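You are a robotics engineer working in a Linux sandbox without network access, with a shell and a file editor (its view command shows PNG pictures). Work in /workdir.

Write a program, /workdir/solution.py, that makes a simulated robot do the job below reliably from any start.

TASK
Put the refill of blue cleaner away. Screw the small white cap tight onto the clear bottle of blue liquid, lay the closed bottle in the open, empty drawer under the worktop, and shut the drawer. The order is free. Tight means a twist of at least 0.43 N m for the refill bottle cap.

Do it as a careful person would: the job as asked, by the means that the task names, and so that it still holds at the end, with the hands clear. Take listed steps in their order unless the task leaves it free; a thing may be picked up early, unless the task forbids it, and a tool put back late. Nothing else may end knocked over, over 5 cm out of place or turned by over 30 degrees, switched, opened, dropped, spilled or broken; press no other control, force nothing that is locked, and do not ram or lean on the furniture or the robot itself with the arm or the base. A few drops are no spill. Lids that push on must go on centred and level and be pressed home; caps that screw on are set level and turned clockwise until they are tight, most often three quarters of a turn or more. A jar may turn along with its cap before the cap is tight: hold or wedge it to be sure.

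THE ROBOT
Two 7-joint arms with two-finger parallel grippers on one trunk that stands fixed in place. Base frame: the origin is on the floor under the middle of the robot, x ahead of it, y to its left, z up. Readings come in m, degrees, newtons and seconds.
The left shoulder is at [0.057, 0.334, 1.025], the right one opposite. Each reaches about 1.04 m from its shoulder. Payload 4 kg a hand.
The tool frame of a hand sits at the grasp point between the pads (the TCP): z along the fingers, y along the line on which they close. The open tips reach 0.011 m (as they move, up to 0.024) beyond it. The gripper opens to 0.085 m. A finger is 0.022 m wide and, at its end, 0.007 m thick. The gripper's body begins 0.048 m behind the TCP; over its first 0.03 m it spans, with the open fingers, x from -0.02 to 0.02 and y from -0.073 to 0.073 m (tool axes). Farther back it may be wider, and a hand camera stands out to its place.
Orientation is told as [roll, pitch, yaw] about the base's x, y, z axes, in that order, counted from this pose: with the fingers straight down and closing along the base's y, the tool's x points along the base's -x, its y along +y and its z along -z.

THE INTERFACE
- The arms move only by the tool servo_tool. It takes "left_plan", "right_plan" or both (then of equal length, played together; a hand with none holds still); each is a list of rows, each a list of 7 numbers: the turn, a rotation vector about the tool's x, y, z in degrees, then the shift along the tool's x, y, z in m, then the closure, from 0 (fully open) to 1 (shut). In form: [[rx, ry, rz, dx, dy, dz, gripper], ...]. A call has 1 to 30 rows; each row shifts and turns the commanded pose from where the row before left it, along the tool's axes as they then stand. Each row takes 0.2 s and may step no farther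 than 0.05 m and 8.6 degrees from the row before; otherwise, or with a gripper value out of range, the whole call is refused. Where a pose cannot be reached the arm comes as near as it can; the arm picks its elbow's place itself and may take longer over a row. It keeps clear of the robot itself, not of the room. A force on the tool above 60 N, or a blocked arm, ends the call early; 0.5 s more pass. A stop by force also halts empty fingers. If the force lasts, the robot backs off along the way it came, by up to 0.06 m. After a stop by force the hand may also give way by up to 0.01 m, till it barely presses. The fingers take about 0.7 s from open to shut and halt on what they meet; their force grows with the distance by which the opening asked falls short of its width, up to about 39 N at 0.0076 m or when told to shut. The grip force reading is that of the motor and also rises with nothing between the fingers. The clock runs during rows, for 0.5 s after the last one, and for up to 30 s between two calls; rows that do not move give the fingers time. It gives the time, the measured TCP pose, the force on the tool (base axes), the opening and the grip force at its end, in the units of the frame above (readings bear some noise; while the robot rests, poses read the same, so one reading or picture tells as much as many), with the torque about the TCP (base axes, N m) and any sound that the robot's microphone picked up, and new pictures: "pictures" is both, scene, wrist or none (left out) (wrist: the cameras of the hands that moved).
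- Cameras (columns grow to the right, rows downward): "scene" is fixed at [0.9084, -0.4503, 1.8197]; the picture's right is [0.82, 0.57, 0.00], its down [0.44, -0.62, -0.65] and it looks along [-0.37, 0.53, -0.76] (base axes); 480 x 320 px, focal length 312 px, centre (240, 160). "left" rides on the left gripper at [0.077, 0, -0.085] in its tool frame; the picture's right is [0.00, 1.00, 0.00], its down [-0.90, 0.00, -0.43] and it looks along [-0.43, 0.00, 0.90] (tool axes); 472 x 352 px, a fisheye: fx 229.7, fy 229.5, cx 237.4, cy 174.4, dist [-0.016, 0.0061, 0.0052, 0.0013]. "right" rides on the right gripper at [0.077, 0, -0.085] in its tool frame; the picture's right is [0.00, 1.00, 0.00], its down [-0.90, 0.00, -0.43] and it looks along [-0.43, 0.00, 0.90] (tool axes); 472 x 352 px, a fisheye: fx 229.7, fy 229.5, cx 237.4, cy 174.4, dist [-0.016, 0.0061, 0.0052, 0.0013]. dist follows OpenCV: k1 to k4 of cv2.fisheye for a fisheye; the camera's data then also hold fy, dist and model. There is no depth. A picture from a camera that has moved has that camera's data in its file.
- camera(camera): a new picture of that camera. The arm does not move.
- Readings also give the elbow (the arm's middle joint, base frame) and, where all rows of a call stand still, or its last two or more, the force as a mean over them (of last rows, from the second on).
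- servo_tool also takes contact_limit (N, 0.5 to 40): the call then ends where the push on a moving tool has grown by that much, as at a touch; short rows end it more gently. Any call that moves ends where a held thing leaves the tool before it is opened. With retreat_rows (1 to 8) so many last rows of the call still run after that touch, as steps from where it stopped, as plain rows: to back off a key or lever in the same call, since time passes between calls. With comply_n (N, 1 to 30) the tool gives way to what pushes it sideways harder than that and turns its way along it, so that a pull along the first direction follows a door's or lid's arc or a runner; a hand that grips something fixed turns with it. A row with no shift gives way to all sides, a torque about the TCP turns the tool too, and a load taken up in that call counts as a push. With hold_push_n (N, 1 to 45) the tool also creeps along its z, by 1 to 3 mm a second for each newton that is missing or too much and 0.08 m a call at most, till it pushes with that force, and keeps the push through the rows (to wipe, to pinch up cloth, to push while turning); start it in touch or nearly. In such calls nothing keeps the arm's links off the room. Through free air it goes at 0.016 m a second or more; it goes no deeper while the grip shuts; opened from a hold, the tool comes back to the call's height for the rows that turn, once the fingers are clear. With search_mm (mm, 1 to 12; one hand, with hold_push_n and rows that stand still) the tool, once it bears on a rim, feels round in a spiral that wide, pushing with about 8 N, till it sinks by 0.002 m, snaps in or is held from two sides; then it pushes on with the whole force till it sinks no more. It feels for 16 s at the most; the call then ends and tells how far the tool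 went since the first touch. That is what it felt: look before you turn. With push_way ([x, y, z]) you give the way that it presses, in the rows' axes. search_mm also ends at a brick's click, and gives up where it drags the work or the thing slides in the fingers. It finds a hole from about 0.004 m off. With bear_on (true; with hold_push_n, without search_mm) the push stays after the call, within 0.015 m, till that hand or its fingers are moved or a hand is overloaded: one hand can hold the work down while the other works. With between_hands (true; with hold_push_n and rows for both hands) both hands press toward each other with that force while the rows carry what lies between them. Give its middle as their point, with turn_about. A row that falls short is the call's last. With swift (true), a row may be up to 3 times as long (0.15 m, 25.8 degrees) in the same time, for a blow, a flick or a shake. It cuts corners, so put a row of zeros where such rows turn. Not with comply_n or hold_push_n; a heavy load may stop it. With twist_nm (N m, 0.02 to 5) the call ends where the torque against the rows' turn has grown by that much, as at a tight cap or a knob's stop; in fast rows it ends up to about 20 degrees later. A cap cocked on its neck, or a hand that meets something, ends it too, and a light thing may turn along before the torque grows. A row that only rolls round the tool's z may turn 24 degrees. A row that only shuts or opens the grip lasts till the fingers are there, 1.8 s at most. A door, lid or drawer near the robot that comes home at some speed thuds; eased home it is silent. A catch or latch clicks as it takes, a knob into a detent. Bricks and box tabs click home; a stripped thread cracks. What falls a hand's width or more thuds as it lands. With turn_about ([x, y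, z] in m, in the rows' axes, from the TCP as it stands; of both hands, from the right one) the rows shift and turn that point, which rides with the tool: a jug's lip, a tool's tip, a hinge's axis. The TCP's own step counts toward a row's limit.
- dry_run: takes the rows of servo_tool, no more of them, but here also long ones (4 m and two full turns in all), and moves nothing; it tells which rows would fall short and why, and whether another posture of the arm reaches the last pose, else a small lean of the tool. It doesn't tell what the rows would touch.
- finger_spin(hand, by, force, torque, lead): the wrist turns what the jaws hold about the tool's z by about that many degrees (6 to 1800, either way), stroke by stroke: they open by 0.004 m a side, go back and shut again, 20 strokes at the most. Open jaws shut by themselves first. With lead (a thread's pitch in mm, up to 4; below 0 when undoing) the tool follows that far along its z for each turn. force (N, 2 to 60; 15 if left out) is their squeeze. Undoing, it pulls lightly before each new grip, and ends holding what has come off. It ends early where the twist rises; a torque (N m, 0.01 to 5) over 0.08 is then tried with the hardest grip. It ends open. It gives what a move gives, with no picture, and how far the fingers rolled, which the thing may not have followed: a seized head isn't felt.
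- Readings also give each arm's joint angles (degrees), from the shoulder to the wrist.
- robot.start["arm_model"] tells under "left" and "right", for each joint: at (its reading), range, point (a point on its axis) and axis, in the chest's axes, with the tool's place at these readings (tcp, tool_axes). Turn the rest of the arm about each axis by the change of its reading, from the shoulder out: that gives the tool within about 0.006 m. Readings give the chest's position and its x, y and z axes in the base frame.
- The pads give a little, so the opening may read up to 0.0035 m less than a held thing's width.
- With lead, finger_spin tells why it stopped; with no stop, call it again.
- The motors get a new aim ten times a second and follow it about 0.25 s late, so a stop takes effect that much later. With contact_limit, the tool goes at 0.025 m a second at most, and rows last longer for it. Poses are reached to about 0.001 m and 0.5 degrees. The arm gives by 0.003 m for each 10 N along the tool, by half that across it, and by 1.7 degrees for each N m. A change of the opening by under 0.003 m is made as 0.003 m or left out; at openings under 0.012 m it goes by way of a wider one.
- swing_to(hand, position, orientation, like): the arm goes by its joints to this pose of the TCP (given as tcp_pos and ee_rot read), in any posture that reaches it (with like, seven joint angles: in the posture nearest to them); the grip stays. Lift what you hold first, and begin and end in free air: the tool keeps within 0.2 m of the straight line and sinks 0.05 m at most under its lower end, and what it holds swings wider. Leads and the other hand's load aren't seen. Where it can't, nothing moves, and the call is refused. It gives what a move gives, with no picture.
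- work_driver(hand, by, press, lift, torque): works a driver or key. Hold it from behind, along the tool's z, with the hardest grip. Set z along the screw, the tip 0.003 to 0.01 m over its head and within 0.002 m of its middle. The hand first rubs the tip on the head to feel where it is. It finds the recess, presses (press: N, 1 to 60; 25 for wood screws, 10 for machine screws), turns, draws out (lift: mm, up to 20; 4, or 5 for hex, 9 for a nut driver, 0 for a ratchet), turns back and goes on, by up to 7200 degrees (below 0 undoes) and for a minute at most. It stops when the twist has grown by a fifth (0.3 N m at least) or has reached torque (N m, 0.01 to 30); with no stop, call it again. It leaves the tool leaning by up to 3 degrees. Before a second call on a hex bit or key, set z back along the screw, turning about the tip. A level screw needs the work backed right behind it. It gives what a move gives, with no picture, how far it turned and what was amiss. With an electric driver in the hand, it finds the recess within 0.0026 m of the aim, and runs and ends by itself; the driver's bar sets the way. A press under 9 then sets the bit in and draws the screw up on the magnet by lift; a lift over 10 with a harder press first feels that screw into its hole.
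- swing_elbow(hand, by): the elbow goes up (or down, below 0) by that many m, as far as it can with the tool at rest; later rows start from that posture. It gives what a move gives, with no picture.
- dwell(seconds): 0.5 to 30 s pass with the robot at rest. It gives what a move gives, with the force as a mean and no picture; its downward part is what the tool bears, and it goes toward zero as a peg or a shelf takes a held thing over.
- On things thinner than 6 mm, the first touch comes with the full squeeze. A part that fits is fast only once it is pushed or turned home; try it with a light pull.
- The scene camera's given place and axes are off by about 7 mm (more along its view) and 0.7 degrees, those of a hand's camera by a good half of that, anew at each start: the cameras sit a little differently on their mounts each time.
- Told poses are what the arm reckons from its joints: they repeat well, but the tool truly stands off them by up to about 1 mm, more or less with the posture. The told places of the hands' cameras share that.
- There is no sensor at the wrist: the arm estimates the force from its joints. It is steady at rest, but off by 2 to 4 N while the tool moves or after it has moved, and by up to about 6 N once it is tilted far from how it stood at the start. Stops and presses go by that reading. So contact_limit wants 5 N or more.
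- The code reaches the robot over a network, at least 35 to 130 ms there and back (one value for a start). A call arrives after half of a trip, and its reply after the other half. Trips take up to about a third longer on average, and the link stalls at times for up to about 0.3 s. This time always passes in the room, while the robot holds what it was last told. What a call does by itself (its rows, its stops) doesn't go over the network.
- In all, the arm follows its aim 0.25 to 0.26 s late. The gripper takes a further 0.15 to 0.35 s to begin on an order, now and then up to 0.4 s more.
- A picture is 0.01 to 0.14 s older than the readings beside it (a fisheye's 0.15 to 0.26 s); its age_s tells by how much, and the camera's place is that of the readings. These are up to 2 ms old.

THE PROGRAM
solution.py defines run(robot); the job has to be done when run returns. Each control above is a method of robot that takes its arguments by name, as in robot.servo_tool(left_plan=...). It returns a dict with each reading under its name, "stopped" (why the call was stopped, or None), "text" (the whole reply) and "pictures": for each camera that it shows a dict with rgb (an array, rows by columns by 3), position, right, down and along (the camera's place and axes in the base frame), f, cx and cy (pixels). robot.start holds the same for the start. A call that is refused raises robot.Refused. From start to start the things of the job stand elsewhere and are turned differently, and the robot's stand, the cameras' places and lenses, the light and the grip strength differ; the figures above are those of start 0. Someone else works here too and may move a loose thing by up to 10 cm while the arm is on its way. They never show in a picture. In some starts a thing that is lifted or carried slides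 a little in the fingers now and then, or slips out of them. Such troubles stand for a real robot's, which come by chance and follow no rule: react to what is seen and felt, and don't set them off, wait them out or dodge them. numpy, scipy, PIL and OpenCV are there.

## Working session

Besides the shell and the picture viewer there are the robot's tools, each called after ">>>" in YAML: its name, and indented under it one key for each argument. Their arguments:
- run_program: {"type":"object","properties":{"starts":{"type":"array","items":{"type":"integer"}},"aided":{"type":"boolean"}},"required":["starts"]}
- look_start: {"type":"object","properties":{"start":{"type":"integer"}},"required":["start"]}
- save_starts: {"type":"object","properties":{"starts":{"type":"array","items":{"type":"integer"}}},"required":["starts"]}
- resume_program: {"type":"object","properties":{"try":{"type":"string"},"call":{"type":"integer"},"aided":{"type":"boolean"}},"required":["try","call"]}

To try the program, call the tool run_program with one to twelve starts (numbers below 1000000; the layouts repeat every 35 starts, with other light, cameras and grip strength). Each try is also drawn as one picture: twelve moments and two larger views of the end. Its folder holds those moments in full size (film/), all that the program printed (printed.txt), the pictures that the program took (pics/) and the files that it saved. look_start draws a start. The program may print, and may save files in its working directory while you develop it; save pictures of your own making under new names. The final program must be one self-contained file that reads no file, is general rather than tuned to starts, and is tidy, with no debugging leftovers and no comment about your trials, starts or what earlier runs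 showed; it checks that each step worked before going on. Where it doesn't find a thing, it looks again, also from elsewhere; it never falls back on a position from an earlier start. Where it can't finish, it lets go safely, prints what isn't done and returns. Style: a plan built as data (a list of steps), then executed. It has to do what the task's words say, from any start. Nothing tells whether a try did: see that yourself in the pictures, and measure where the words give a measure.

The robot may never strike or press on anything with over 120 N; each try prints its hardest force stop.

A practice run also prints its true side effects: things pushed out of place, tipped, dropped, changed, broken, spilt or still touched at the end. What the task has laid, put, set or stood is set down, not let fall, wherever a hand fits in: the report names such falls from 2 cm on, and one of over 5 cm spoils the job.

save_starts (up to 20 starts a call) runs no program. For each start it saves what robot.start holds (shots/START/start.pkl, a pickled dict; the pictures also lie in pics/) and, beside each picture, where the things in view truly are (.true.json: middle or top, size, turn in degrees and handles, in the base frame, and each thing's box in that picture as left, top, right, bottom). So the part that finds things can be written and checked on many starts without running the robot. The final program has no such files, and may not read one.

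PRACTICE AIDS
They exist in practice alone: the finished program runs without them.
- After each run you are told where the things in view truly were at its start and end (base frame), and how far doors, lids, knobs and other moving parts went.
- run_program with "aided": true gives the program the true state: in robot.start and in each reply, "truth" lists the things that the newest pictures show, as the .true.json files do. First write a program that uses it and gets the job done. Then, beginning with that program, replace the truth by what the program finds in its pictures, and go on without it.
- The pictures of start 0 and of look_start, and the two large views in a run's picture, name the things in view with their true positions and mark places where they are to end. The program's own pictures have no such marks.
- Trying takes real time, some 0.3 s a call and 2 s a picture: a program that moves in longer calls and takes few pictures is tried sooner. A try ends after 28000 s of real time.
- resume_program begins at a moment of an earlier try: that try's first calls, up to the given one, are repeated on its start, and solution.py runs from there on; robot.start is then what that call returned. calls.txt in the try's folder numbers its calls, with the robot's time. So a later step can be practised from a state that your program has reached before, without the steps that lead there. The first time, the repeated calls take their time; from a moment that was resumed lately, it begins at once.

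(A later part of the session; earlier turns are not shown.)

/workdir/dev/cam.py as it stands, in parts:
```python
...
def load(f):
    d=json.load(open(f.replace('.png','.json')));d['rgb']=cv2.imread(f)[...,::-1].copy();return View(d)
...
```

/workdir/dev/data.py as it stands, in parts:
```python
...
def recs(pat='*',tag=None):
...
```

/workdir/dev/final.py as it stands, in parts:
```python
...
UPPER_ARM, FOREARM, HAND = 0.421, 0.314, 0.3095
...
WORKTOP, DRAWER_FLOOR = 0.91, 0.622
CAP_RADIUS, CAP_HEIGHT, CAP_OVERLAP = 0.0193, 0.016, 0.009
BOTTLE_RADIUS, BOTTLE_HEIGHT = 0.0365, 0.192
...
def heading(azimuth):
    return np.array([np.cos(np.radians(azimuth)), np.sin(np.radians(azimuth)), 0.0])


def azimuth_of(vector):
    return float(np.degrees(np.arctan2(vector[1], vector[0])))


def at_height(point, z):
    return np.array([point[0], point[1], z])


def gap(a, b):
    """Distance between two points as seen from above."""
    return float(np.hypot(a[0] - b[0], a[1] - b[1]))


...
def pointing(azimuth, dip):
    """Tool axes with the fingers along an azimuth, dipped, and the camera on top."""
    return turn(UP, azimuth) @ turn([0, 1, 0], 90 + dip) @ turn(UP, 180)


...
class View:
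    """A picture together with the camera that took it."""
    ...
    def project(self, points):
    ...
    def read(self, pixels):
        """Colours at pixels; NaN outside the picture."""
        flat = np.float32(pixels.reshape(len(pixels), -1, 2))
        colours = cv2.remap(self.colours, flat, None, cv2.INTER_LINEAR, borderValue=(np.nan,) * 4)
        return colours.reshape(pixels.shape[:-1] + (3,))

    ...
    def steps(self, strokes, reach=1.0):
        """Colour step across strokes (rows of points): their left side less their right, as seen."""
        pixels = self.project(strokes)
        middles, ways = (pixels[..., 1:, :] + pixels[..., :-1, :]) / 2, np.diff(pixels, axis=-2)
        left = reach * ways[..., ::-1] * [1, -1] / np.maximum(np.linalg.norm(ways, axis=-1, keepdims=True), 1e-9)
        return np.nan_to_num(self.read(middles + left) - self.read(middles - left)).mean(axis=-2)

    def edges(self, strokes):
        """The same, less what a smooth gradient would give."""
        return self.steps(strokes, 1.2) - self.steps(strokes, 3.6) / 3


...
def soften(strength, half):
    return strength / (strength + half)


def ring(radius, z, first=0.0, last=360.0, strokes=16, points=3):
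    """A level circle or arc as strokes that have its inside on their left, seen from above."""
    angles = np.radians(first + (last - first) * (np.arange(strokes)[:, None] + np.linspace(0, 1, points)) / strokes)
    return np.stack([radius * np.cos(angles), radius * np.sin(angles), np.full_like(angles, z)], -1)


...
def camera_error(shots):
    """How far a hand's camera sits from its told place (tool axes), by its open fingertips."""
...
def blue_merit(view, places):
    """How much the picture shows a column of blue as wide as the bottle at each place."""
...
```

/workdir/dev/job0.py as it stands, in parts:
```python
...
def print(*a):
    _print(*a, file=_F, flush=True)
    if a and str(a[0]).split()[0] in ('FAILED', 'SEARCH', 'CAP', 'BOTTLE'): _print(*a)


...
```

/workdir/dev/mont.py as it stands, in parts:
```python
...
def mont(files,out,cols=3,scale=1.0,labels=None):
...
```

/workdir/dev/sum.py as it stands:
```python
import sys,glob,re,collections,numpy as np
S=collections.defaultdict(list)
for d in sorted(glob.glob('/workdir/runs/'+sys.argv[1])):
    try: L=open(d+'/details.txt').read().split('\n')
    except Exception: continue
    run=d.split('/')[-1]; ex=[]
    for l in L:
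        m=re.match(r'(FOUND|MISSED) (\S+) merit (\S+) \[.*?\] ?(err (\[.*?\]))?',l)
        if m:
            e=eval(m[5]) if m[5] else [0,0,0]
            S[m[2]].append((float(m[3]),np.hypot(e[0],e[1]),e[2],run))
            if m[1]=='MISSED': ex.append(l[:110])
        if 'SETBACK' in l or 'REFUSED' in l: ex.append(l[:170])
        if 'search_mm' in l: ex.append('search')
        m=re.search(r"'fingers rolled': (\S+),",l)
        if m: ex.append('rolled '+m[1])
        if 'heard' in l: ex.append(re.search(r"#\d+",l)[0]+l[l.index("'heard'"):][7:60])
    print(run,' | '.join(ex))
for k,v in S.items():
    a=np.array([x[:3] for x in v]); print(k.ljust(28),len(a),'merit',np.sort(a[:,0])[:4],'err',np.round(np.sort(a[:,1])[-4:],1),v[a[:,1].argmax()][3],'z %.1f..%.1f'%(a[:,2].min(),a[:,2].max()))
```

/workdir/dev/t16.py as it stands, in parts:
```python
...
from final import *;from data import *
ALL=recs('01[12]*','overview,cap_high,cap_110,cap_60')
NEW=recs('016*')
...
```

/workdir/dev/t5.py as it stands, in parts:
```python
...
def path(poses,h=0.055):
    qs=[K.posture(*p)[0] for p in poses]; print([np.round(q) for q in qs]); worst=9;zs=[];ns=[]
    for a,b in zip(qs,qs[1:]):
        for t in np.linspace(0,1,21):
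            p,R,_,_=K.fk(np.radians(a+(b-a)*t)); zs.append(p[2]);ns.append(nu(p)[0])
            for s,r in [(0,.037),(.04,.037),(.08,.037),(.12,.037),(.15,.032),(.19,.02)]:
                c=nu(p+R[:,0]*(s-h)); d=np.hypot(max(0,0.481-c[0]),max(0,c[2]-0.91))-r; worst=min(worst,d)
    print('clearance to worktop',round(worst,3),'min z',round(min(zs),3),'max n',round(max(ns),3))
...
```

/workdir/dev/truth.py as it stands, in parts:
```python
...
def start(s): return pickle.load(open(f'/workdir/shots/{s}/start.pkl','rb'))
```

>>> run_program:
  starts: [35,36,37,38,39,40,41,42,43,44,45,53]
  aided: true

```text
start 35: the program ran to its end; ended at 199 s after 98 calls; force stops 0; side effects: none; picture: runs/017_start35/film.png
truly, at the start (base frame, m): refill bottle middle [0.766, 0.187, 1.006], turned -148.0 degrees; second sink unit drawer inside top [0.669, -0.116, 0.622], turned -45.0 degrees; second sink unit drawer middle [0.623, -0.162, 0.643], slid to 0.4 (shut 0.0, open 0.475); tea mug middle [0.501, 0.387, 0.957], turned -125.0 degrees; refill bottle cap middle [0.595, 0.211, 0.918], turned 45.0 degrees
truly, at the end (base frame, m): refill bottle middle [0.886, 0.115, 0.658], turned 137.0 degrees; second sink unit drawer middle [0.906, 0.121, 0.643], slid to -0.0 (shut 0.0, open 0.475); tea mug middle [0.501, 0.387, 0.957], turned -125.0 degrees; soap pump middle [0.578, 0.551, 1.045], slid to -0.0 (shut 0.0, open 0.013); nail brush middle [0.7, 0.386, 0.927], turned 25.0 degrees
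truly, parts that move: second sink unit drawer slides from 0 (shut) to 475 (open) mm: 400 at the start, -0 to 400 on the way, -0 at the end; soap pump slides from 0 (shut) to 13 (open) mm: -0 at the start, -0 to -0 on the way, -0 at the end; top sink unit drawer slides from 0 (shut) to 475 (open) mm: 0 at the start, 0 to 0 on the way, 0 at the end
The bottle is capped and lies in the shut drawer.

start 36: the program ran to its end; ended at 210 s after 98 calls; force stops 0; side effects: none; picture: runs/017_start36/film.png
truly, at the start (base frame, m): refill bottle middle [0.745, 0.039, 1.006], turned 99.0 degrees; second sink unit drawer inside top [0.669, -0.116, 0.622], turned -45.0 degrees; second sink unit drawer middle [0.623, -0.162, 0.643], slid to 0.4 (shut 0.0, open 0.475); refill bottle cap middle [0.603, 0.15, 0.918], turned 45.0 degrees; tea mug middle [0.501, 0.387, 0.957], turned -125.0 degrees
truly, at the end (base frame, m): refill bottle middle [0.887, 0.113, 0.658], turned 136.0 degrees; second sink unit drawer middle [0.906, 0.121, 0.643], slid to -0.0 (shut 0.0, open 0.475); tea mug middle [0.501, 0.387, 0.957], turned -125.0 degrees; soap pump middle [0.578, 0.551, 1.045], slid to -0.0 (shut 0.0, open 0.013); nail brush middle [0.708, 0.326, 0.927], turned 25.0 degrees
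truly, parts that move: second sink unit drawer slides from 0 (shut) to 475 (open) mm: 400 at the start, -0 to 400 on the way, -0 at the end; soap pump slides from 0 (shut) to 13 (open) mm: -0 at the start, -0 to -0 on the way, -0 at the end; top sink unit drawer slides from 0 (shut) to 475 (open) mm: 0 at the start, 0 to 0 on the way, 0 at the end; third sink unit drawer slides from 0 (shut) to 475 (open) mm: 0 at the start, 0 to 0 on the way, 0 at the end
The bottle is capped and lies in the shut drawer.

start 37: the program ran to its end; ended at 209 s after 98 calls; force stops 0; side effects: none; picture: runs/017_start37/film.png
truly, at the start (base frame, m): refill bottle middle [0.761, 0.047, 1.006], turned 83.0 degrees; second sink unit drawer inside top [0.669, -0.045, 0.622], turned -45.0 degrees; second sink unit drawer middle [0.623, -0.091, 0.643], slid to 0.4 (shut 0.0, open 0.475); tea mug middle [0.501, 0.458, 0.957], turned -125.0 degrees; refill bottle cap middle [0.682, 0.194, 0.918], turned 45.0 degrees
truly, at the end (base frame, m): refill bottle middle [0.887, 0.173, 0.658], turned 134.0 degrees; second sink unit drawer middle [0.906, 0.191, 0.643], slid to -0.0 (shut 0.0, open 0.475); tea mug middle [0.501, 0.458, 0.957], turned -125.0 degrees; soap pump middle [0.578, 0.621, 1.045], slid to -0.0 (shut 0.0, open 0.013); nail brush middle [0.787, 0.37, 0.927], turned 25.0 degrees
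truly, parts that move: second sink unit drawer slides from 0 (shut) to 475 (open) mm: 400 at the start, -0 to 400 on the way, -0 at the end; top sink unit drawer slides from 0 (shut) to 475 (open) mm: 0 at the start, 0 to 0 on the way, 0 at the end; soap pump slides from 0 (shut) to 13 (open) mm: -0 at the start, -0 to -0 on the way, -0 at the end; third sink unit drawer slides from 0 (shut) to 475 (open) mm: 0 at the start, 0 to 0 on the way, 0 at the end
The bottle is capped and lies in the shut drawer.

start 38: the program ran to its end; ended at 204 s after 98 calls; force stops 0; side effects: none; picture: runs/017_start38/film.png
truly, at the start (base frame, m): refill bottle middle [0.759, 0.259, 1.006], turned -29.0 degrees; second sink unit drawer inside top [0.704, -0.081, 0.622], turned -45.0 degrees; second sink unit drawer middle [0.658, -0.127, 0.643], slid to 0.4 (shut 0.0, open 0.475); soap pump middle [0.613, 0.586, 1.045], slid to -0.0 (shut 0.0, open 0.013); tap spout middle [0.531, 0.884, 1.182], turned to 0.0 degrees (shut 0.0, open 60.0); tea mug middle [0.536, 0.423, 0.957], turned -125.0 degrees
truly, at the end (base frame, m): refill bottle middle [0.93, 0.144, 0.658], turned -46.0 degrees; second sink unit drawer middle [0.941, 0.156, 0.643], slid to -0.0 (shut 0.0, open 0.475); tea mug middle [0.536, 0.423, 0.957], turned -125.0 degrees; soap pump middle [0.613, 0.586, 1.045], slid to -0.0 (shut 0.0, open 0.013); nail brush middle [0.742, 0.415, 0.927], turned 25.0 degrees
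truly, parts that move: second sink unit drawer slides from 0 (shut) to 475 (open) mm: 400 at the start, -0 to 400 on the way, -0 at the end; soap pump slides from 0 (shut) to 13 (open) mm: -0 at the start, -0 to -0 on the way, -0 at the end; tap spout turns from 0 (shut) to 60 (open) degrees: 0 at the start, 0 to 0 on the way, 0 at the end; top sink unit drawer slides from 0 (shut) to 475 (open) mm: 0 at the start, 0 to 0 on the way, 0 at the end; third sink unit drawer slides from 0 (shut) to 475 (open) mm: 0 at the start, 0 to 0 on the way, 0 at the end
The bottle is capped and lies in the shut drawer.

start 39: the program ran to its end; ended at 212 s after 98 calls; force stops 0; side effects: none; picture: runs/017_start39/film.png
truly, at the start (base frame, m): refill bottle middle [0.974, -0.041, 1.006], turned 122.0 degrees; second sink unit drawer inside top [0.669, -0.116, 0.622], turned -45.0 degrees; second sink unit drawer middle [0.623, -0.162, 0.643], slid to 0.4 (shut 0.0, open 0.475); tea mug middle [0.501, 0.387, 0.957], turned -125.0 degrees; refill bottle cap middle [0.687, 0.119, 0.918], turned 45.0 degrees
truly, at the end (base frame, m): refill bottle middle [0.896, 0.105, 0.658], turned 135.0 degrees; second sink unit drawer middle [0.906, 0.121, 0.643], slid to -0.0 (shut 0.0, open 0.475); tea mug middle [0.501, 0.387, 0.957], turned -125.0 degrees; soap pump middle [0.578, 0.551, 1.045], slid to -0.0 (shut 0.0, open 0.013); nail brush middle [0.792, 0.294, 0.927], turned 25.0 degrees; top sink unit drawer middle [0.906, 0.121, 0.788], slid to 0.0 (shut 0.0, open 0.475)
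truly, parts that move: second sink unit drawer slides from 0 (shut) to 475 (open) mm: 400 at the start, -0 to 400 on the way, -0 at the end; soap pump slides from 0 (shut) to 13 (open) mm: -0 at the start, -0 to -0 on the way, -0 at the end; top sink unit drawer slides from 0 (shut) to 475 (open) mm: 0 at the start, 0 to 0 on the way, 0 at the end; third sink unit drawer slides from 0 (shut) to 475 (open) mm: 0 at the start, 0 to 0 on the way, 0 at the end
The bottle is capped and lies in the shut drawer.

start 40: the program ran to its end; ended at 235 s after 118 calls; force stops 0; side effects: none; picture: runs/017_start40/film.png
truly, at the start (base frame, m): refill bottle middle [0.757, 0.068, 1.006], turned -1.0 degrees; second sink unit drawer inside top [0.669, -0.116, 0.622], turned -45.0 degrees; second sink unit drawer middle [0.623, -0.162, 0.643], slid to 0.4 (shut 0.0, open 0.475); tea mug middle [0.501, 0.387, 0.957], turned -125.0 degrees
truly, at the end (base frame, m): refill bottle middle [0.881, 0.112, 0.658], turned -46.0 degrees; second sink unit drawer middle [0.906, 0.121, 0.643], slid to -0.0 (shut 0.0, open 0.475); tea mug middle [0.501, 0.387, 0.957], turned -125.0 degrees; soap pump middle [0.578, 0.551, 1.045], slid to -0.0 (shut 0.0, open 0.013); nail brush middle [0.776, 0.31, 0.927], turned 25.0 degrees
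truly, parts that move: second sink unit drawer slides from 0 (shut) to 475 (open) mm: 400 at the start, -0 to 400 on the way, -0 at the end; soap pump slides from 0 (shut) to 13 (open) mm: -0 at the start, -0 to -0 on the way, -0 at the end; top sink unit drawer slides from 0 (shut) to 475 (open) mm: 0 at the start, 0 to 0 on the way, 0 at the end
Could not pick up the cap: the cap is not to be seen where it was looked for.
The bottle is capped and lies in the shut drawer.

start 41: the program ran to its end; ended at 199 s after 98 calls; force stops 0; side effects: none; picture: runs/017_start41/film.png
truly, at the start (base frame, m): refill bottle middle [0.686, 0.151, 1.006], turned 140.0 degrees; second sink unit drawer inside top [0.704, -0.081, 0.622], turned -45.0 degrees; second sink unit drawer middle [0.658, -0.127, 0.643], slid to 0.4 (shut 0.0, open 0.475); refill bottle cap middle [0.632, 0.245, 0.918], turned 45.0 degrees
truly, at the end (base frame, m): refill bottle middle [0.935, 0.138, 0.658], turned 135.0 degrees; second sink unit drawer middle [0.941, 0.156, 0.643], slid to -0.0 (shut 0.0, open 0.475); tea mug middle [0.536, 0.423, 0.957], turned -125.0 degrees; soap pump middle [0.613, 0.586, 1.045], slid to -0.0 (shut 0.0, open 0.013); nail brush middle [0.737, 0.42, 0.927], turned 25.0 degrees
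truly, parts that move: second sink unit drawer slides from 0 (shut) to 475 (open) mm: 400 at the start, -0 to 400 on the way, -0 at the end; soap pump slides from 0 (shut) to 13 (open) mm: -0 at the start, -0 to -0 on the way, -0 at the end; top sink unit drawer slides from 0 (shut) to 475 (open) mm: 0 at the start, 0 to 0 on the way, 0 at the end; third sink unit drawer slides from 0 (shut) to 475 (open) mm: 0 at the start, 0 to 0 on the way, 0 at the end
The bottle is capped and lies in the shut drawer.

start 42: the program ran to its end; ended at 227 s after 126 calls; force stops 0; side effects: none; picture: runs/017_start42/film.png
truly, at the start (base frame, m): refill bottle middle [0.699, 0.234, 1.006], turned -51.0 degrees; second sink unit drawer inside top [0.634, -0.081, 0.622], turned -45.0 degrees; second sink unit drawer middle [0.588, -0.127, 0.643], slid to 0.4 (shut 0.0, open 0.475); soap pump middle [0.543, 0.586, 1.045], slid to -0.0 (shut 0.0, open 0.013); tap spout middle [0.46, 0.884, 1.182], turned to 0.0 degrees (shut 0.0, open 60.0); tea mug middle [0.465, 0.423, 0.957], turned -125.0 degrees
truly, at the end (base frame, m): refill bottle middle [0.572, -0.14, 0.658], turned -45.0 degrees; second sink unit drawer inside top [0.634, -0.081, 0.622], turned -45.0 degrees; second sink unit drawer middle [0.588, -0.127, 0.643], slid to 0.4 (shut 0.0, open 0.475); tea mug middle [0.465, 0.423, 0.957], turned -125.0 degrees; soap pump middle [0.543, 0.586, 1.045], slid to -0.0 (shut 0.0, open 0.013); nail brush middle [0.744, 0.342, 0.927], turned 25.0 degrees; refill bottle cap middle [0.637, -0.076, 0.658], turned 137.0 degrees
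truly, parts that move: second sink unit drawer slides from 0 (shut) to 475 (open) mm: 400 at the start, 400 to 400 on the way, 400 at the end; soap pump slides from 0 (shut) to 13 (open) mm: -0 at the start, -0 to -0 on the way, -0 at the end; tap spout turns from 0 (shut) to 60 (open) degrees: 0 at the start, 0 to 0 on the way, 0 at the end; top sink unit drawer slides from 0 (shut) to 475 (open) mm: 0 at the start, 0 to 0 on the way, 0 at the end
Could not shut the drawer: the right hand did not get there (out of reach).
Could not shut the drawer: the right hand did not get there (out of reach).
Could not shut the drawer: the right hand did not get there (out of reach).
Could not shut the drawer: the right hand did not get there (out of reach).
Could not shut the drawer: the right hand did not get there (out of reach).
Not done: shut the drawer.

start 43: the program ran to its end; ended at 213 s after 104 calls; force stops 0; side effects: none; picture: runs/017_start43/film.png
truly, at the start (base frame, m): refill bottle middle [0.813, -0.031, 1.006], turned -157.0 degrees; second sink unit drawer inside top [0.669, -0.116, 0.622], turned -45.0 degrees; second sink unit drawer middle [0.623, -0.162, 0.643], slid to 0.4 (shut 0.0, open 0.475); refill bottle cap middle [0.596, 0.143, 0.918], turned 45.0 degrees; tea mug middle [0.501, 0.387, 0.957], turned -125.0 degrees
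truly, at the end (base frame, m): refill bottle middle [0.891, 0.102, 0.658], turned -46.0 degrees; second sink unit drawer middle [0.906, 0.121, 0.643], slid to -0.0 (shut 0.0, open 0.475); tea mug middle [0.501, 0.387, 0.957], turned -125.0 degrees; soap pump middle [0.578, 0.551, 1.045], slid to -0.0 (shut 0.0, open 0.013); nail brush middle [0.701, 0.319, 0.927], turned 25.0 degrees
truly, parts that move: second sink unit drawer slides from 0 (shut) to 475 (open) mm: 400 at the start, -0 to 400 on the way, -0 at the end; soap pump slides from 0 (shut) to 13 (open) mm: -0 at the start, -0 to -0 on the way, -0 at the end; top sink unit drawer slides from 0 (shut) to 475 (open) mm: 0 at the start, 0 to 0 on the way, 0 at the end; third sink unit drawer slides from 0 (shut) to 475 (open) mm: 0 at the start, 0 to 0 on the way, 0 at the end
Could not lay the bottle in the drawer: the check after it failed.
The bottle is capped and lies in the shut drawer.

start 44: the program ran to its end; ended at 217 s after 98 calls; force stops 0; side effects: none; picture: runs/017_start44/film.png
truly, at the start (base frame, m): refill bottle middle [0.914, -0.075, 1.006], turned -88.0 degrees; second sink unit drawer inside top [0.74, -0.116, 0.622], turned -45.0 degrees; second sink unit drawer middle [0.694, -0.162, 0.643], slid to 0.4 (shut 0.0, open 0.475)
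truly, at the end (base frame, m): refill bottle middle [0.955, 0.115, 0.658], turned -44.0 degrees; second sink unit drawer middle [0.976, 0.121, 0.643], slid to -0.0 (shut 0.0, open 0.475); tea mug middle [0.571, 0.387, 0.957], turned -125.0 degrees; soap pump middle [0.649, 0.551, 1.045], slid to -0.0 (shut 0.0, open 0.013)
truly, parts that move: second sink unit drawer slides from 0 (shut) to 475 (open) mm: 400 at the start, -0 to 400 on the way, -0 at the end; soap pump slides from 0 (shut) to 13 (open) mm: -0 at the start, -0 to -0 on the way, -0 at the end; top sink unit drawer slides from 0 (shut) to 475 (open) mm: 0 at the start, 0 to 0 on the way, 0 at the end; third sink unit drawer slides from 0 (shut) to 475 (open) mm: 0 at the start, 0 to 0 on the way, 0 at the end
The bottle is capped and lies in the shut drawer.

start 45: the program ran to its end; ended at 212 s after 99 calls; force stops 0; side effects: none; picture: runs/017_start45/film.png
truly, at the start (base frame, m): refill bottle middle [0.726, 0.153, 1.006], turned -154.0 degrees; second sink unit drawer inside top [0.704, -0.081, 0.622], turned -45.0 degrees; second sink unit drawer middle [0.658, -0.127, 0.643], slid to 0.4 (shut 0.0, open 0.475); refill bottle cap middle [0.61, 0.158, 0.918], turned 45.0 degrees; tea mug middle [0.536, 0.423, 0.957], turned -125.0 degrees
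truly, at the end (base frame, m): refill bottle middle [0.916, 0.149, 0.658], turned 136.0 degrees; second sink unit drawer middle [0.941, 0.156, 0.643], slid to -0.0 (shut 0.0, open 0.475); tea mug middle [0.536, 0.423, 0.957], turned -125.0 degrees; soap pump middle [0.613, 0.586, 1.045], slid to -0.0 (shut 0.0, open 0.013); nail brush middle [0.715, 0.333, 0.927], turned 25.0 degrees
truly, parts that move: second sink unit drawer slides from 0 (shut) to 475 (open) mm: 400 at the start, -0 to 400 on the way, -0 at the end; soap pump slides from 0 (shut) to 13 (open) mm: -0 at the start, -0 to -0 on the way, -0 at the end; top sink unit drawer slides from 0 (shut) to 475 (open) mm: 0 at the start, 0 to 0 on the way, 0 at the end; third sink unit drawer slides from 0 (shut) to 475 (open) mm: 0 at the start, 0 to 0 on the way, 0 at the end
The bottle is capped and lies in the shut drawer.

start 53: the program ran to its end; ended at 222 s after 99 calls; force stops 0; side effects: none; picture: runs/017_start53/film.png
truly, at the start (base frame, m): refill bottle middle [0.934, -0.065, 1.006], turned 22.0 degrees; second sink unit drawer inside top [0.669, -0.116, 0.622], turned -45.0 degrees; second sink unit drawer middle [0.623, -0.162, 0.643], slid to 0.4 (shut 0.0, open 0.475); tea mug middle [0.501, 0.387, 0.957], turned -125.0 degrees; refill bottle cap middle [0.693, 0.113, 0.918], turned 45.0 degrees
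truly, at the end (base frame, m): refill bottle middle [0.896, 0.098, 0.658], turned 134.0 degrees; second sink unit drawer middle [0.906, 0.121, 0.643], slid to -0.0 (shut 0.0, open 0.475); tea mug middle [0.501, 0.387, 0.957], turned -125.0 degrees; soap pump middle [0.578, 0.551, 1.045], slid to -0.0 (shut 0.0, open 0.013); nail brush middle [0.798, 0.288, 0.927], turned 25.0 degrees
truly, parts that move: second sink unit drawer slides from 0 (shut) to 475 (open) mm: 400 at the start, -0 to 400 on the way, -0 at the end; soap pump slides from 0 (shut) to 13 (open) mm: -0 at the start, -0 to -0 on the way, -0 at the end; top sink unit drawer slides from 0 (shut) to 475 (open) mm: 0 at the start, 0 to 0 on the way, 0 at the end; third sink unit drawer slides from 0 (shut) to 475 (open) mm: 0 at the start, 0 to 0 on the way, 0 at the end
The bottle is capped and lies in the shut drawer.
```

```bash
cd /workdir; python dev/sum.py '017*'
```

```text
017_start35 rolled 345.0 | #96: 'click'}
017_start36 rolled 332.0 | #96: 'click'}
017_start37 rolled 322.0 | #96: 'click'}
017_start38 rolled 342.0 | #96: 'click'}
017_start39 rolled 322.0 | #96: 'click'}
017_start40 MISSED take_cap/find_cap merit 0.11 [672.0, 134.0, 910.0] err [-0.0, -0.5, 0.0] tilt 0 | SETBACK take_cap Setback('the cap is not to be seen where it was looked for') | rolled 322.0 | #116: 'click'}
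017_start41 rolled 349.0 | #96: 'click'}
017_start42 rolled 351.0 | SETBACK shut_drawer Setback('the right hand did not get there (out of reach)') | SETBACK shut_drawer Setback('the right hand did not get there (out of reach)') | SETBACK shut_drawer Setback('the right hand did not get there (out of reach)') | SETBACK shut_drawer Setback('the right hand did not get there (out of reach)') | SETBACK shut_drawer Setback('the right hand did not get there (out of reach)')
017_start43 rolled 336.0 | #102: 'click'}
017_start44 rolled 321.0 | #96: 'click'}
017_start45 search | rolled 332.0 | #97: 'click'}
017_start53 rolled 351.0 | #97: 'click'}
survey/find_edge             12 merit [0.45 0.46 0.48 0.51] err [0. 0. 0. 0.] 017_start35 z 0.0..0.0
survey/find_drawer           12 merit [0.72 0.74 0.76 0.77] err [ 8.4  9.2  9.4 11. ] 017_start37 z 0.0..0.0
sight_bottle/find_bottle     87 merit [1.07 1.11 1.12 1.18] err [26.1 26.3 28.8 33.8] 017_start36 z 0.0..0.0
take_cap/find_cap            52 merit [0.11 0.2  0.25 0.27] err [6.3 6.7 7.7 9.3] 017_start36 z 0.0..0.0
grasp_bottle/fit_bottle      72 merit [0.54 0.54 0.57 0.61] err [ 4.2  6.3  7.8 11.6] 017_start37 z 0.0..0.0
held_cap/fit_cap             36 merit [0.47 0.51 0.52 0.58] err [2.3 2.3 2.6 3.9] 017_start45 z -2.6..4.3
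tighten_cap/fit_cap          12 merit [0.54 0.56 0.63 0.65] err [1.4 1.6 1.7 2.6] 017_start41 z -4.7..1.6
```

```bash
cd /workdir; grep -A14 -m1 '== shut' runs/017_start42/details.txt | cut -c1-170; grep -B3 -A3 -m1 '== shut' runs/016_start11/details.txt | cut -c1-150; cat > dev/t17.py <<'E'
import sys;sys.path.insert(0,'/workdir/dev')
from final import *;from data import *
ims=[];lab=[]
for r in recs('017_start40','left:<module>/take_cap'): ims.append(r['pic']['rgb'][...,::-1].copy()); lab.append('40 #%d'%r['n'])
for r in recs('017_start4[23]','right:<module>/lay_bottle,scene:<module>/regroup')[:1]+recs('017_start43','right:<module>/lay_bottle,scene:<module>/regroup'): ims.append(r['pic']['rgb'][...,::-1].copy()); lab.append(r['run'][4:]+' #%d'%r['n'])
mont(ims,'dev/m1.png',3,1,lab)
E
python dev/t17.py; grep find_cap runs/017_start40/details.txt
```

```text
== shut_drawer attempt 0
  #92 186s servo right  [562.0, -182.0, 946.0] w 0.0 F [1.0, -4.0, -3.0] 
SETBACK shut_drawer Setback('the right hand did not get there (out of reach)')
== regroup attempt 0
  #93 187s servo left  [480.0, 330.0, 1220.0] w 85.1 F [1.0, -0.0, 1.0] 
  #94 188s swing left  [480.0, 330.0, 1220.0] w 85.1 F [1.0, -1.0, 1.0] 
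  #95 189s servo right  [609.0, -102.0, 999.0] w 0.0 F [1.0, -5.0, -3.0] 
  #96 191s servo right  [609.0, -101.0, 998.0] w 85.1 F [1.0, -4.0, -4.0] 
  #97 192s servo right  [586.0, -111.0, 1018.0] w 85.1 F [1.0, -4.0, -3.0] 
  #98 193s servo right  [610.0, -116.0, 1051.0] w 85.1 F [1.0, -4.0, -2.0] 
== shut_drawer attempt 1
  #99 194s servo right  [564.0, -190.0, 984.0] w 0.0 F [2.0, -4.0, -3.0] 
SETBACK shut_drawer Setback('the right hand did not get there (out of reach)')
== regroup attempt 1
  #100 195s servo left  [480.0, 330.0, 1220.0] w 85.1 F [0.0, 0.0, 1.0] 
  #105 191s servo right  [557.0, -164.0, 920.0] w 85.3 F [-0.0, -1.0, 1.0] 
  #106 196s swing right  [618.0, -104.0, 1011.0] w 85.3 F [1.0, -1.0, 0.0] 
  #107 198s servo right  [616.0, -107.0, 997.0] w 85.3 F [0.0, -0.0, 2.0] 
== shut_drawer attempt 0
  #108 202s servo right  [451.0, -385.0, 819.0] w 0.0 F [-2.0, -1.0, 1.0] 
  #109 204s servo right  [449.0, -387.0, 700.0] w 0.0 F [-1.0, -0.0, 3.0] 
  #110 208s servo right  [505.0, -331.0, 700.0] w 0.0 F [-2.0, -3.0, -0.0] 
FOUND take_cap/find_cap merit 0.67 [678.0, 133.0, 910.0] err [3.9, 4.9, 0.0] tilt 0
FOUND take_cap/find_cap merit 0.66 [672.0, 136.0, 910.0] err [1.6, -1.6, 0.0] tilt 0
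FOUND take_cap/find_cap merit 0.64 [672.0, 136.0, 910.0] err [1.3, -1.4, 0.0] tilt 0
MISSED take_cap/find_cap merit 0.11 [672.0, 134.0, 910.0] err [-0.0, -0.5, 0.0] tilt 0
FOUND take_cap/find_cap merit 0.63 [674.0, 133.0, 910.0] err [0.7, 2.5, 0.0] tilt 0
FOUND take_cap/find_cap merit 0.57 [671.0, 135.0, 910.0] err [0.1, -1.9, 0.0] tilt 0
FOUND take_cap/find_cap merit 0.64 [670.0, 134.0, 910.0] err [-0.7, -1.4, 0.0] tilt 0
FOUND take_cap/find_cap merit 0.53 [670.0, 134.0, 910.0] err [-1.0, -1.3, 0.0] tilt 0
```

View /workdir/dev/m1.png

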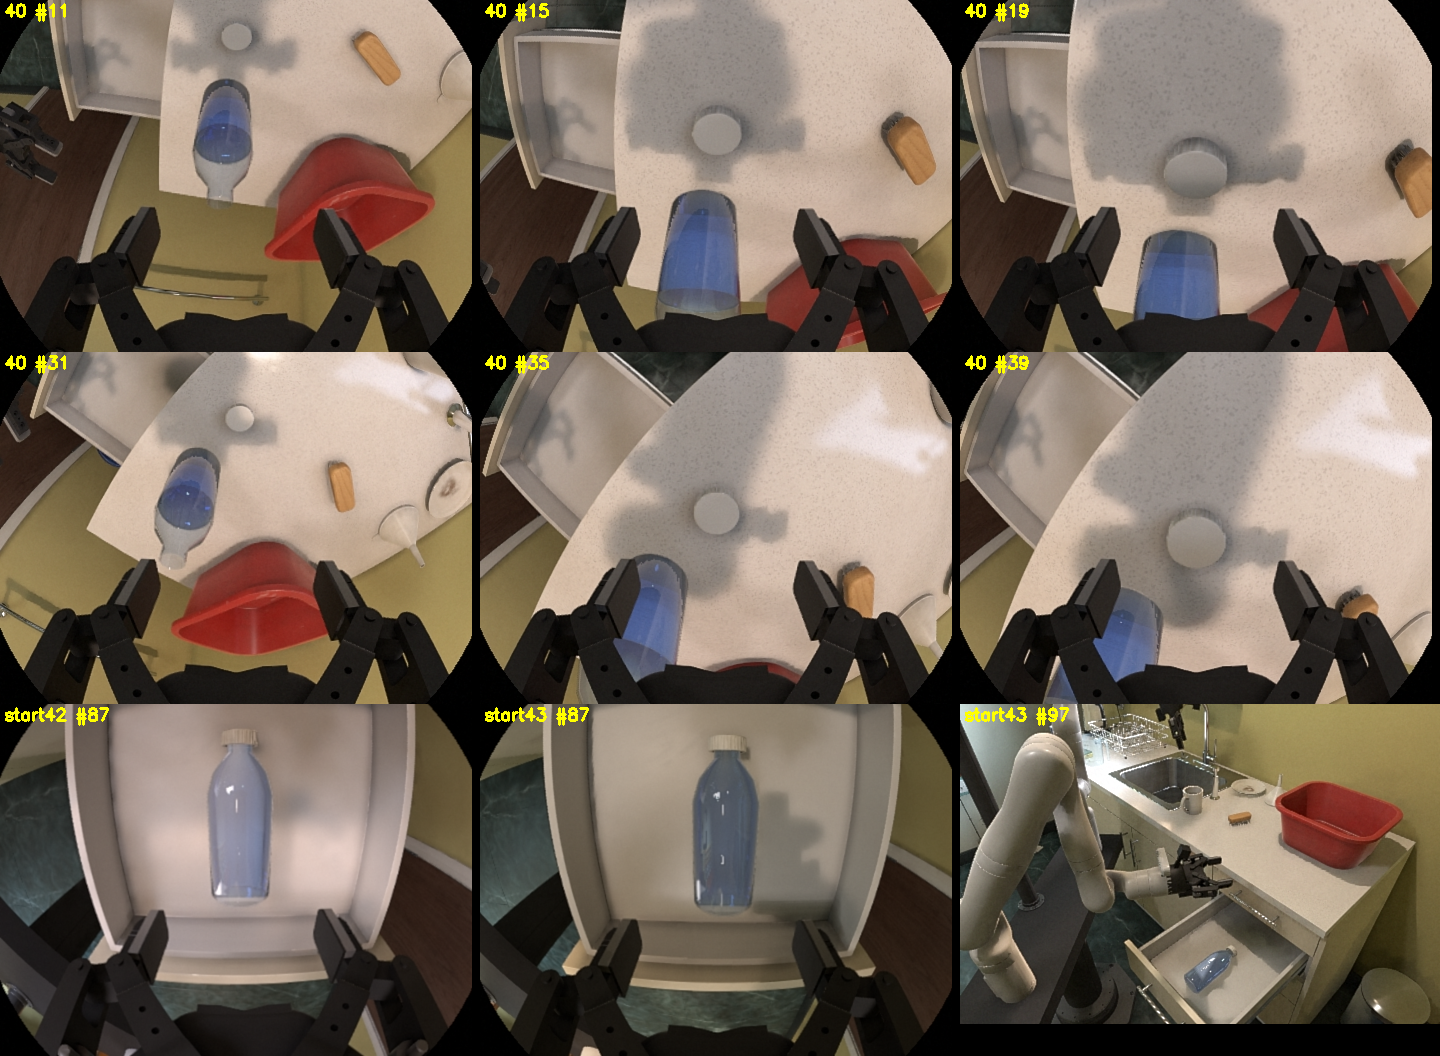

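```bash
cd /workdir; cat > dev/t18.py <<'E'
import sys;sys.path.insert(0,'/workdir/dev')
import final as F
from final import *;from data import *
import itertools
L=[]
ALL=recs('01[12]*','cap_high,cap_110,cap_60')
for run in sorted(set(r['run'] for r in ALL)):
    rs=[r for r in ALL if r['run']==run]
    e=camera_error([(View(r['pic']),r['place'],r['axes']) for r in rs])
    for r in rs: L.append((r,View(r['pic'],r['axes']@e)))
for r in recs('01[67]*','left:<module>/take_cap'): L.append((r,View(r['pic'],r['axes']@r['err'])))
print(len(L))
rim,inside=ring(CAP_RADIUS,CAP_HEIGHT),ring(.55*CAP_RADIUS,CAP_HEIGHT,strokes=8)
FE=[]
for r,v in L:
    c=at_height(r['T']['refill bottle cap']['centre'],WORKTOP); b=at_height(r['T']['refill bottle']['centre'],WORKTOP)
    g=(v.eye[2]-WORKTOP)/220
    x,y=np.meshgrid(*[np.arange(-.075,.075,g)]*2);P=c+np.stack([x,y,0*x],-1).reshape(-1,3)
    P=P[(np.linalg.norm(P-b,axis=1)>.075)]
    sh=np.concatenate([v.edges(p[:,None,None]+rim).mean(-1) for p in np.array_split(P,20)])
    pa=np.concatenate([soften(np.linalg.norm(v.steps(p[:,None,None]+inside,1.2),axis=-1),12).mean(-1) for p in np.array_split(P,20)])
    FE.append((np.linalg.norm(P-c,axis=1),sh,pa))
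for neg,keep,w in itertools.product((.3,.6,1),(8,12,16),(1,.5,0)):
    T=[];Fa=[];E=[]
    for d,sh,pa in FE:
        m=np.sort(soften(np.maximum(sh,-neg*sh),5.))[:,:keep].mean(-1)-w*pa
        T.append(m[d<.004].max());Fa.append(m[d>.045].max());k=d<.025;E.append(d[k][m[k].argmax()])
    print(neg,keep,w,'true',np.round(np.sort(T)[:4],2),'false',np.round(np.sort(Fa)[-4:],2),'med %.2f'%np.median(Fa),'err',np.round(np.sort(E)[-3:]*1000,1))
E
python dev/t18.py
```

```text
90
0.3 8 1 true [-0.14 -0.13 -0.09 -0.06] false [0.08 0.09 0.09 0.09] med 0.02 err [ 9.1 10.1 10.2]
0.3 8 0.5 true [0.01 0.03 0.05 0.08] false [0.15 0.16 0.17 0.17] med 0.08 err [ 9.1 10.1 10.2]
0.3 8 0 true [0.12 0.19 0.21 0.22] false [0.27 0.28 0.28 0.32] med 0.18 err [ 9.1 10.1 10.2]
0.3 12 1 true [-0.08 -0.07 -0.06 -0.01] false [0.16 0.16 0.16 0.18] med 0.08 err [ 9.1 10.1 10.2]
0.3 12 0.5 true [0.03 0.08 0.11 0.16] false [0.23 0.24 0.24 0.24] med 0.15 err [ 9.1 10.1 10.2]
0.3 12 0 true [0.15 0.24 0.26 0.29] false [0.35 0.37 0.39 0.42] med 0.26 err [ 9.1 10.1 10.2]
0.3 16 1 true [0.02 0.03 0.03 0.08] false [0.26 0.27 0.27 0.27] med 0.19 err [ 9.1 10.1 10.2]
0.3 16 0.5 true [0.14 0.19 0.22 0.27] false [0.34 0.35 0.35 0.35] med 0.26 err [ 9.1 10.1 10.2]
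0.3 16 0 true [0.25 0.35 0.36 0.38] false [0.45 0.45 0.46 0.53] med 0.36 err [ 9.1 10.1 10.2]
0.6 8 1 true [-0.03 -0.01 -0.01  0.05] false [0.12 0.12 0.13 0.14] med 0.06 err [ 9.1 10.1 10.2]
0.6 8 0.5 true [0.1  0.15 0.16 0.18] false [0.19 0.19 0.19 0.22] med 0.11 err [ 9.1 10.1 10.2]
0.6 8 0 true [0.22 0.28 0.3  0.31] false [0.31 0.32 0.33 0.36] med 0.21 err [ 9.1 10.1 10.2]
0.6 12 1 true [0.02 0.04 0.06 0.14] false [0.19 0.2  0.2  0.22] med 0.11 err [ 9.1 10.1 10.2]
0.6 12 0.5 true [0.14 0.22 0.23 0.26] false [0.28 0.28 0.28 0.28] med 0.18 err [ 9.1 10.1 10.2]
0.6 12 0 true [0.25 0.36 0.36 0.36] false [0.4  0.4  0.42 0.49] med 0.29 err [ 9.1 10.1 10.2]
0.6 16 1 true [0.1  0.12 0.14 0.2 ] false [0.3  0.31 0.31 0.31] med 0.22 err [ 9.1 10.1 10.2]
0.6 16 0.5 true [0.22 0.3  0.31 0.34] false [0.38 0.39 0.39 0.39] med 0.30 err [ 9.1 10.1 10.2]
0.6 16 0 true [0.33 0.43 0.43 0.44] false [0.5  0.5  0.5  0.59] med 0.39 err [ 9.1 10.1 10.2]
1 8 1 true [0.05 0.08 0.1  0.14] false [0.16 0.17 0.17 0.19] med 0.09 err [ 9.1 10.1 10.2]
1 8 0.5 true [0.2  0.25 0.25 0.27] false [0.22 0.22 0.25 0.27] med 0.14 err [ 9.1 10.1 10.2]
1 8 0 true [0.31 0.34 0.38 0.39] false [0.35 0.36 0.36 0.42] med 0.24 err [ 9.1 10.1 10.2]
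1 12 1 true [0.13 0.13 0.18 0.22] false [0.24 0.24 0.24 0.24] med 0.15 err [ 9.1 10.1 10.2]
1 12 0.5 true [0.24 0.32 0.33 0.33] false [0.33 0.33 0.33 0.33] med 0.21 err [ 9.1 10.1 10.2]
1 12 0 true [0.36 0.41 0.44 0.45] false [0.44 0.44 0.45 0.55] med 0.33 err [ 9.1 10.1 10.2]
1 16 1 true [0.18 0.19 0.23 0.28] false [0.34 0.34 0.34 0.35] med 0.26 err [ 9.1 10.1 10.2]
1 16 0.5 true [0.29 0.38 0.39 0.39] false [0.42 0.42 0.43 0.44] med 0.33 err [ 9.1 10.1 10.2]
1 16 0 true [0.41 0.47 0.5  0.5 ] false [0.53 0.54 0.54 0.63] med 0.43 err [ 9.1 10.1 10.2]
```

```bash
cd /workdir; cat > dev/t19.py <<'E'
import sys;sys.path.insert(0,'/workdir/dev')
from final import *;from data import *
from scipy.spatial.transform import Slerp
N,U=heading(45),heading(-45)
# drawer check
def area(v,o):
    P=np.array([[at_height(o+d*N+a*U,DRAWER_FLOOR+BOTTLE_RADIUS) for d in np.arange(-.33,-.03,.01)] for a in np.arange(-.17,.17,.01)])
    c=v.read(v.project(P)).reshape(-1,3); c=c[~np.isnan(c[:,0])]; c=c/np.median(c,0)
    return [round(float(((c[:,2]-c[:,:2].max(-1))>t).sum()*1e-4),4) for t in(.06,.1)]
res={}
for r in recs('01[1267]*','laid_above,right:<module>/lay_bottle,scene:<module>/regroup,scene:grasp_bottle/sight_bottle,scene:take_cap/sight_bottle'):
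    T=r['T']; d=T['second sink unit drawer']
    if d['now']<.39: continue
    o=np.array(d['centre'])+.155*N
    res.setdefault((r['cam'],T['refill bottle']['centre'][2]<.7),[]).append(area(View(r['pic']),o))
for k,v in res.items(): v=np.array(v);print(k,len(v),v.min(0),v.max(0))
b=[]
for r in recs('01[67]*'):
    if r['cam']=='right' and r['tag'].endswith('/grasp_bottle'):
        b.append(blue_merit(View(r['pic'],r['axes']@r['err']),at_height(r['T']['refill bottle']['centre'],WORKTOP)[None])[0])
print('blue gate',np.round(np.sort(b)[:6],2))
sh=np.array([.057,-.334,1.025])
for edge,u in itertools.product((.471,.481,.531),(.495,.555,.615)) if (itertools:=__import__('itertools')) else 0:
    at=lambda d,a,z:at_height((edge+d)*N+(u+a)*U,z)
    out=[]
    def mind(A,B):
        S=Slerp([0,1],Rotation.from_matrix([A[1],B[1]]))
        return min(np.linalg.norm(A[0]+(B[0]-A[0])*t-HAND*S(t).as_matrix()[:,2]-sh) for t in np.linspace(0,1,30))
    az=azimuth_of(at(-.15,0,0)-sh); ready=at_height(sh+.59*heading(az),WORKTOP+.14)
    o=at(-.12,0,WORKTOP+.1); B=(at(-.434,.08,.82),pointing(45,35))
    C=(at(-.434,.08,.7),pointing(45,35))
    M=(at(-.25,.08,.84),pointing(35,25))
    print(edge,u,'outside radial %.3f'%gap(o,sh),np.round([mind((o,pointing(az,0)),B),mind((o,pointing(az,20)),B),mind((ready,pointing(az,0)),M),mind((o,pointing(az,0)),M),mind(M,B),mind(B,C)],3))
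E
python dev/t19.py; python - <<'E'
import pickle
s=pickle.load(open('/workdir/shots/0/start.pkl','rb')); print(s['arm_model']['right']['range'])
E
```

```text
('right', True) 27 [0.0077 0.0042] [0.0243 0.0116]
('scene', False) 111 [0. 0.] [0.0087 0.    ]
('scene', True) 1 [0.0214 0.0129] [0.0214 0.0129]
blue gate [0.26 0.35 0.45 0.58 0.63 0.65]
0.471 0.495 outside radial 0.589 [0.22  0.238 0.26  0.26  0.283 0.3  ]
0.471 0.555 outside radial 0.614 [0.258 0.279 0.275 0.291 0.34  0.36 ]
0.471 0.615 outside radial 0.643 [0.297 0.32  0.281 0.325 0.398 0.42 ]
0.481 0.495 outside radial 0.598 [0.226 0.244 0.264 0.268 0.286 0.3  ]
0.481 0.555 outside radial 0.623 [0.265 0.285 0.277 0.299 0.343 0.36 ]
0.481 0.615 outside radial 0.652 [0.304 0.326 0.281 0.333 0.4   0.42 ]
0.531 0.495 outside radial 0.645 [0.259 0.272 0.276 0.309 0.299 0.302]
0.531 0.555 outside radial 0.668 [0.298 0.315 0.281 0.34  0.356 0.362]
0.531 0.615 outside radial 0.695 [0.337 0.357 0.282 0.373 0.414 0.421]
[[-175.0, 175.0], [-126.0, 126.0], [-175.0, 175.0], [2.0, 145.0], [-175.0, 175.0], [-117.0, 117.0], [-175.0, 175.0]]
```

```bash
cd /workdir; python - <<'E'
s=open('dev/t18.py').read()
s=s.replace("for r in recs('01[67]*','left:<module>/take_cap'): L.append((r,View(r['pic'],r['axes']@r['err'])))","""RR=recs('01[67]*'); last={r['run']:r['err'] for r in RR if r['cam']=='left'}
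for r in RR:
    if r['tag']=='left:<module>/take_cap': L.append((r,View(r['pic'],r['axes']@last[r['run']])))""")
open('dev/t18.py','w').write(s)
E
python dev/t18.py
```

```text
90
0.3 8 1 true [0.11 0.19 0.26 0.26] false [0.08 0.08 0.08 0.09] med 0.03 err [3.1 3.3 3.5]
0.3 8 0.5 true [0.2  0.27 0.29 0.34] false [0.15 0.16 0.17 0.17] med 0.08 err [3.  3.1 3.3]
0.3 8 0 true [0.28 0.32 0.35 0.39] false [0.28 0.28 0.28 0.32] med 0.18 err [3.  3.1 3.3]
0.3 12 1 true [0.24 0.27 0.28 0.35] false [0.16 0.16 0.16 0.17] med 0.08 err [3.3 3.4 3.5]
0.3 12 0.5 true [0.32 0.35 0.37 0.42] false [0.24 0.24 0.24 0.25] med 0.15 err [3.1 3.3 3.4]
0.3 12 0 true [0.4  0.4  0.43 0.46] false [0.35 0.37 0.37 0.4 ] med 0.26 err [3.1 3.3 3.4]
0.3 16 1 true [0.3  0.32 0.33 0.41] false [0.27 0.27 0.28 0.28] med 0.19 err [3.1 3.4 3.5]
0.3 16 0.5 true [0.4  0.4  0.45 0.47] false [0.34 0.34 0.36 0.36] med 0.26 err [3.3 3.4 3.5]
0.3 16 0 true [0.48 0.48 0.48 0.5 ] false [0.45 0.45 0.46 0.51] med 0.36 err [3.1 3.3 3.4]
0.6 8 1 true [0.23 0.23 0.26 0.29] false [0.12 0.12 0.13 0.13] med 0.06 err [3.1 3.3 3.5]
0.6 8 0.5 true [0.31 0.31 0.33 0.35] false [0.19 0.19 0.19 0.22] med 0.11 err [3.  3.1 3.3]
0.6 8 0 true [0.36 0.39 0.4  0.41] false [0.31 0.32 0.32 0.36] med 0.21 err [3.  3.1 3.3]
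0.6 12 1 true [0.28 0.29 0.31 0.37] false [0.2  0.21 0.21 0.22] med 0.11 err [3.3 3.4 3.5]
0.6 12 0.5 true [0.37 0.39 0.39 0.43] false [0.28 0.29 0.3  0.3 ] med 0.18 err [3.1 3.3 3.4]
0.6 12 0 true [0.42 0.45 0.48 0.48] false [0.4  0.4  0.41 0.47] med 0.29 err [3.1 3.3 3.4]
0.6 16 1 true [0.3  0.34 0.38 0.43] false [0.31 0.32 0.32 0.32] med 0.22 err [3.1 3.4 3.5]
0.6 16 0.5 true [0.42 0.46 0.46 0.47] false [0.39 0.4  0.4  0.41] med 0.29 err [3.3 3.4 3.5]
0.6 16 0 true [0.49 0.5  0.52 0.54] false [0.5  0.5  0.5  0.56] med 0.40 err [3.1 3.3 3.4]
1 8 1 true [0.26 0.26 0.3  0.31] false [0.15 0.16 0.17 0.19] med 0.09 err [3.1 3.3 3.5]
1 8 0.5 true [0.34 0.35 0.37 0.37] false [0.22 0.22 0.25 0.27] med 0.15 err [3.  3.1 3.3]
1 8 0 true [0.39 0.42 0.42 0.45] false [0.35 0.36 0.37 0.41] med 0.24 err [3.  3.1 3.3]
1 12 1 true [0.28 0.32 0.37 0.38] false [0.24 0.24 0.26 0.26] med 0.14 err [3.3 3.4 3.5]
1 12 0.5 true [0.4  0.41 0.44 0.45] false [0.33 0.33 0.34 0.35] med 0.21 err [3.1 3.3 3.4]
1 12 0 true [0.45 0.48 0.5  0.5 ] false [0.45 0.45 0.45 0.52] med 0.33 err [3.1 3.3 3.4]
1 16 1 true [0.3  0.36 0.42 0.43] false [0.35 0.35 0.36 0.37] med 0.26 err [3.1 3.4 3.5]
1 16 0.5 true [0.44 0.47 0.48 0.49] false [0.42 0.43 0.44 0.45] med 0.33 err [3.3 3.4 3.5]
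1 16 0 true [0.5  0.52 0.53 0.55] false [0.54 0.55 0.55 0.6 ] med 0.43 err [3.1 3.3 3.4]
```

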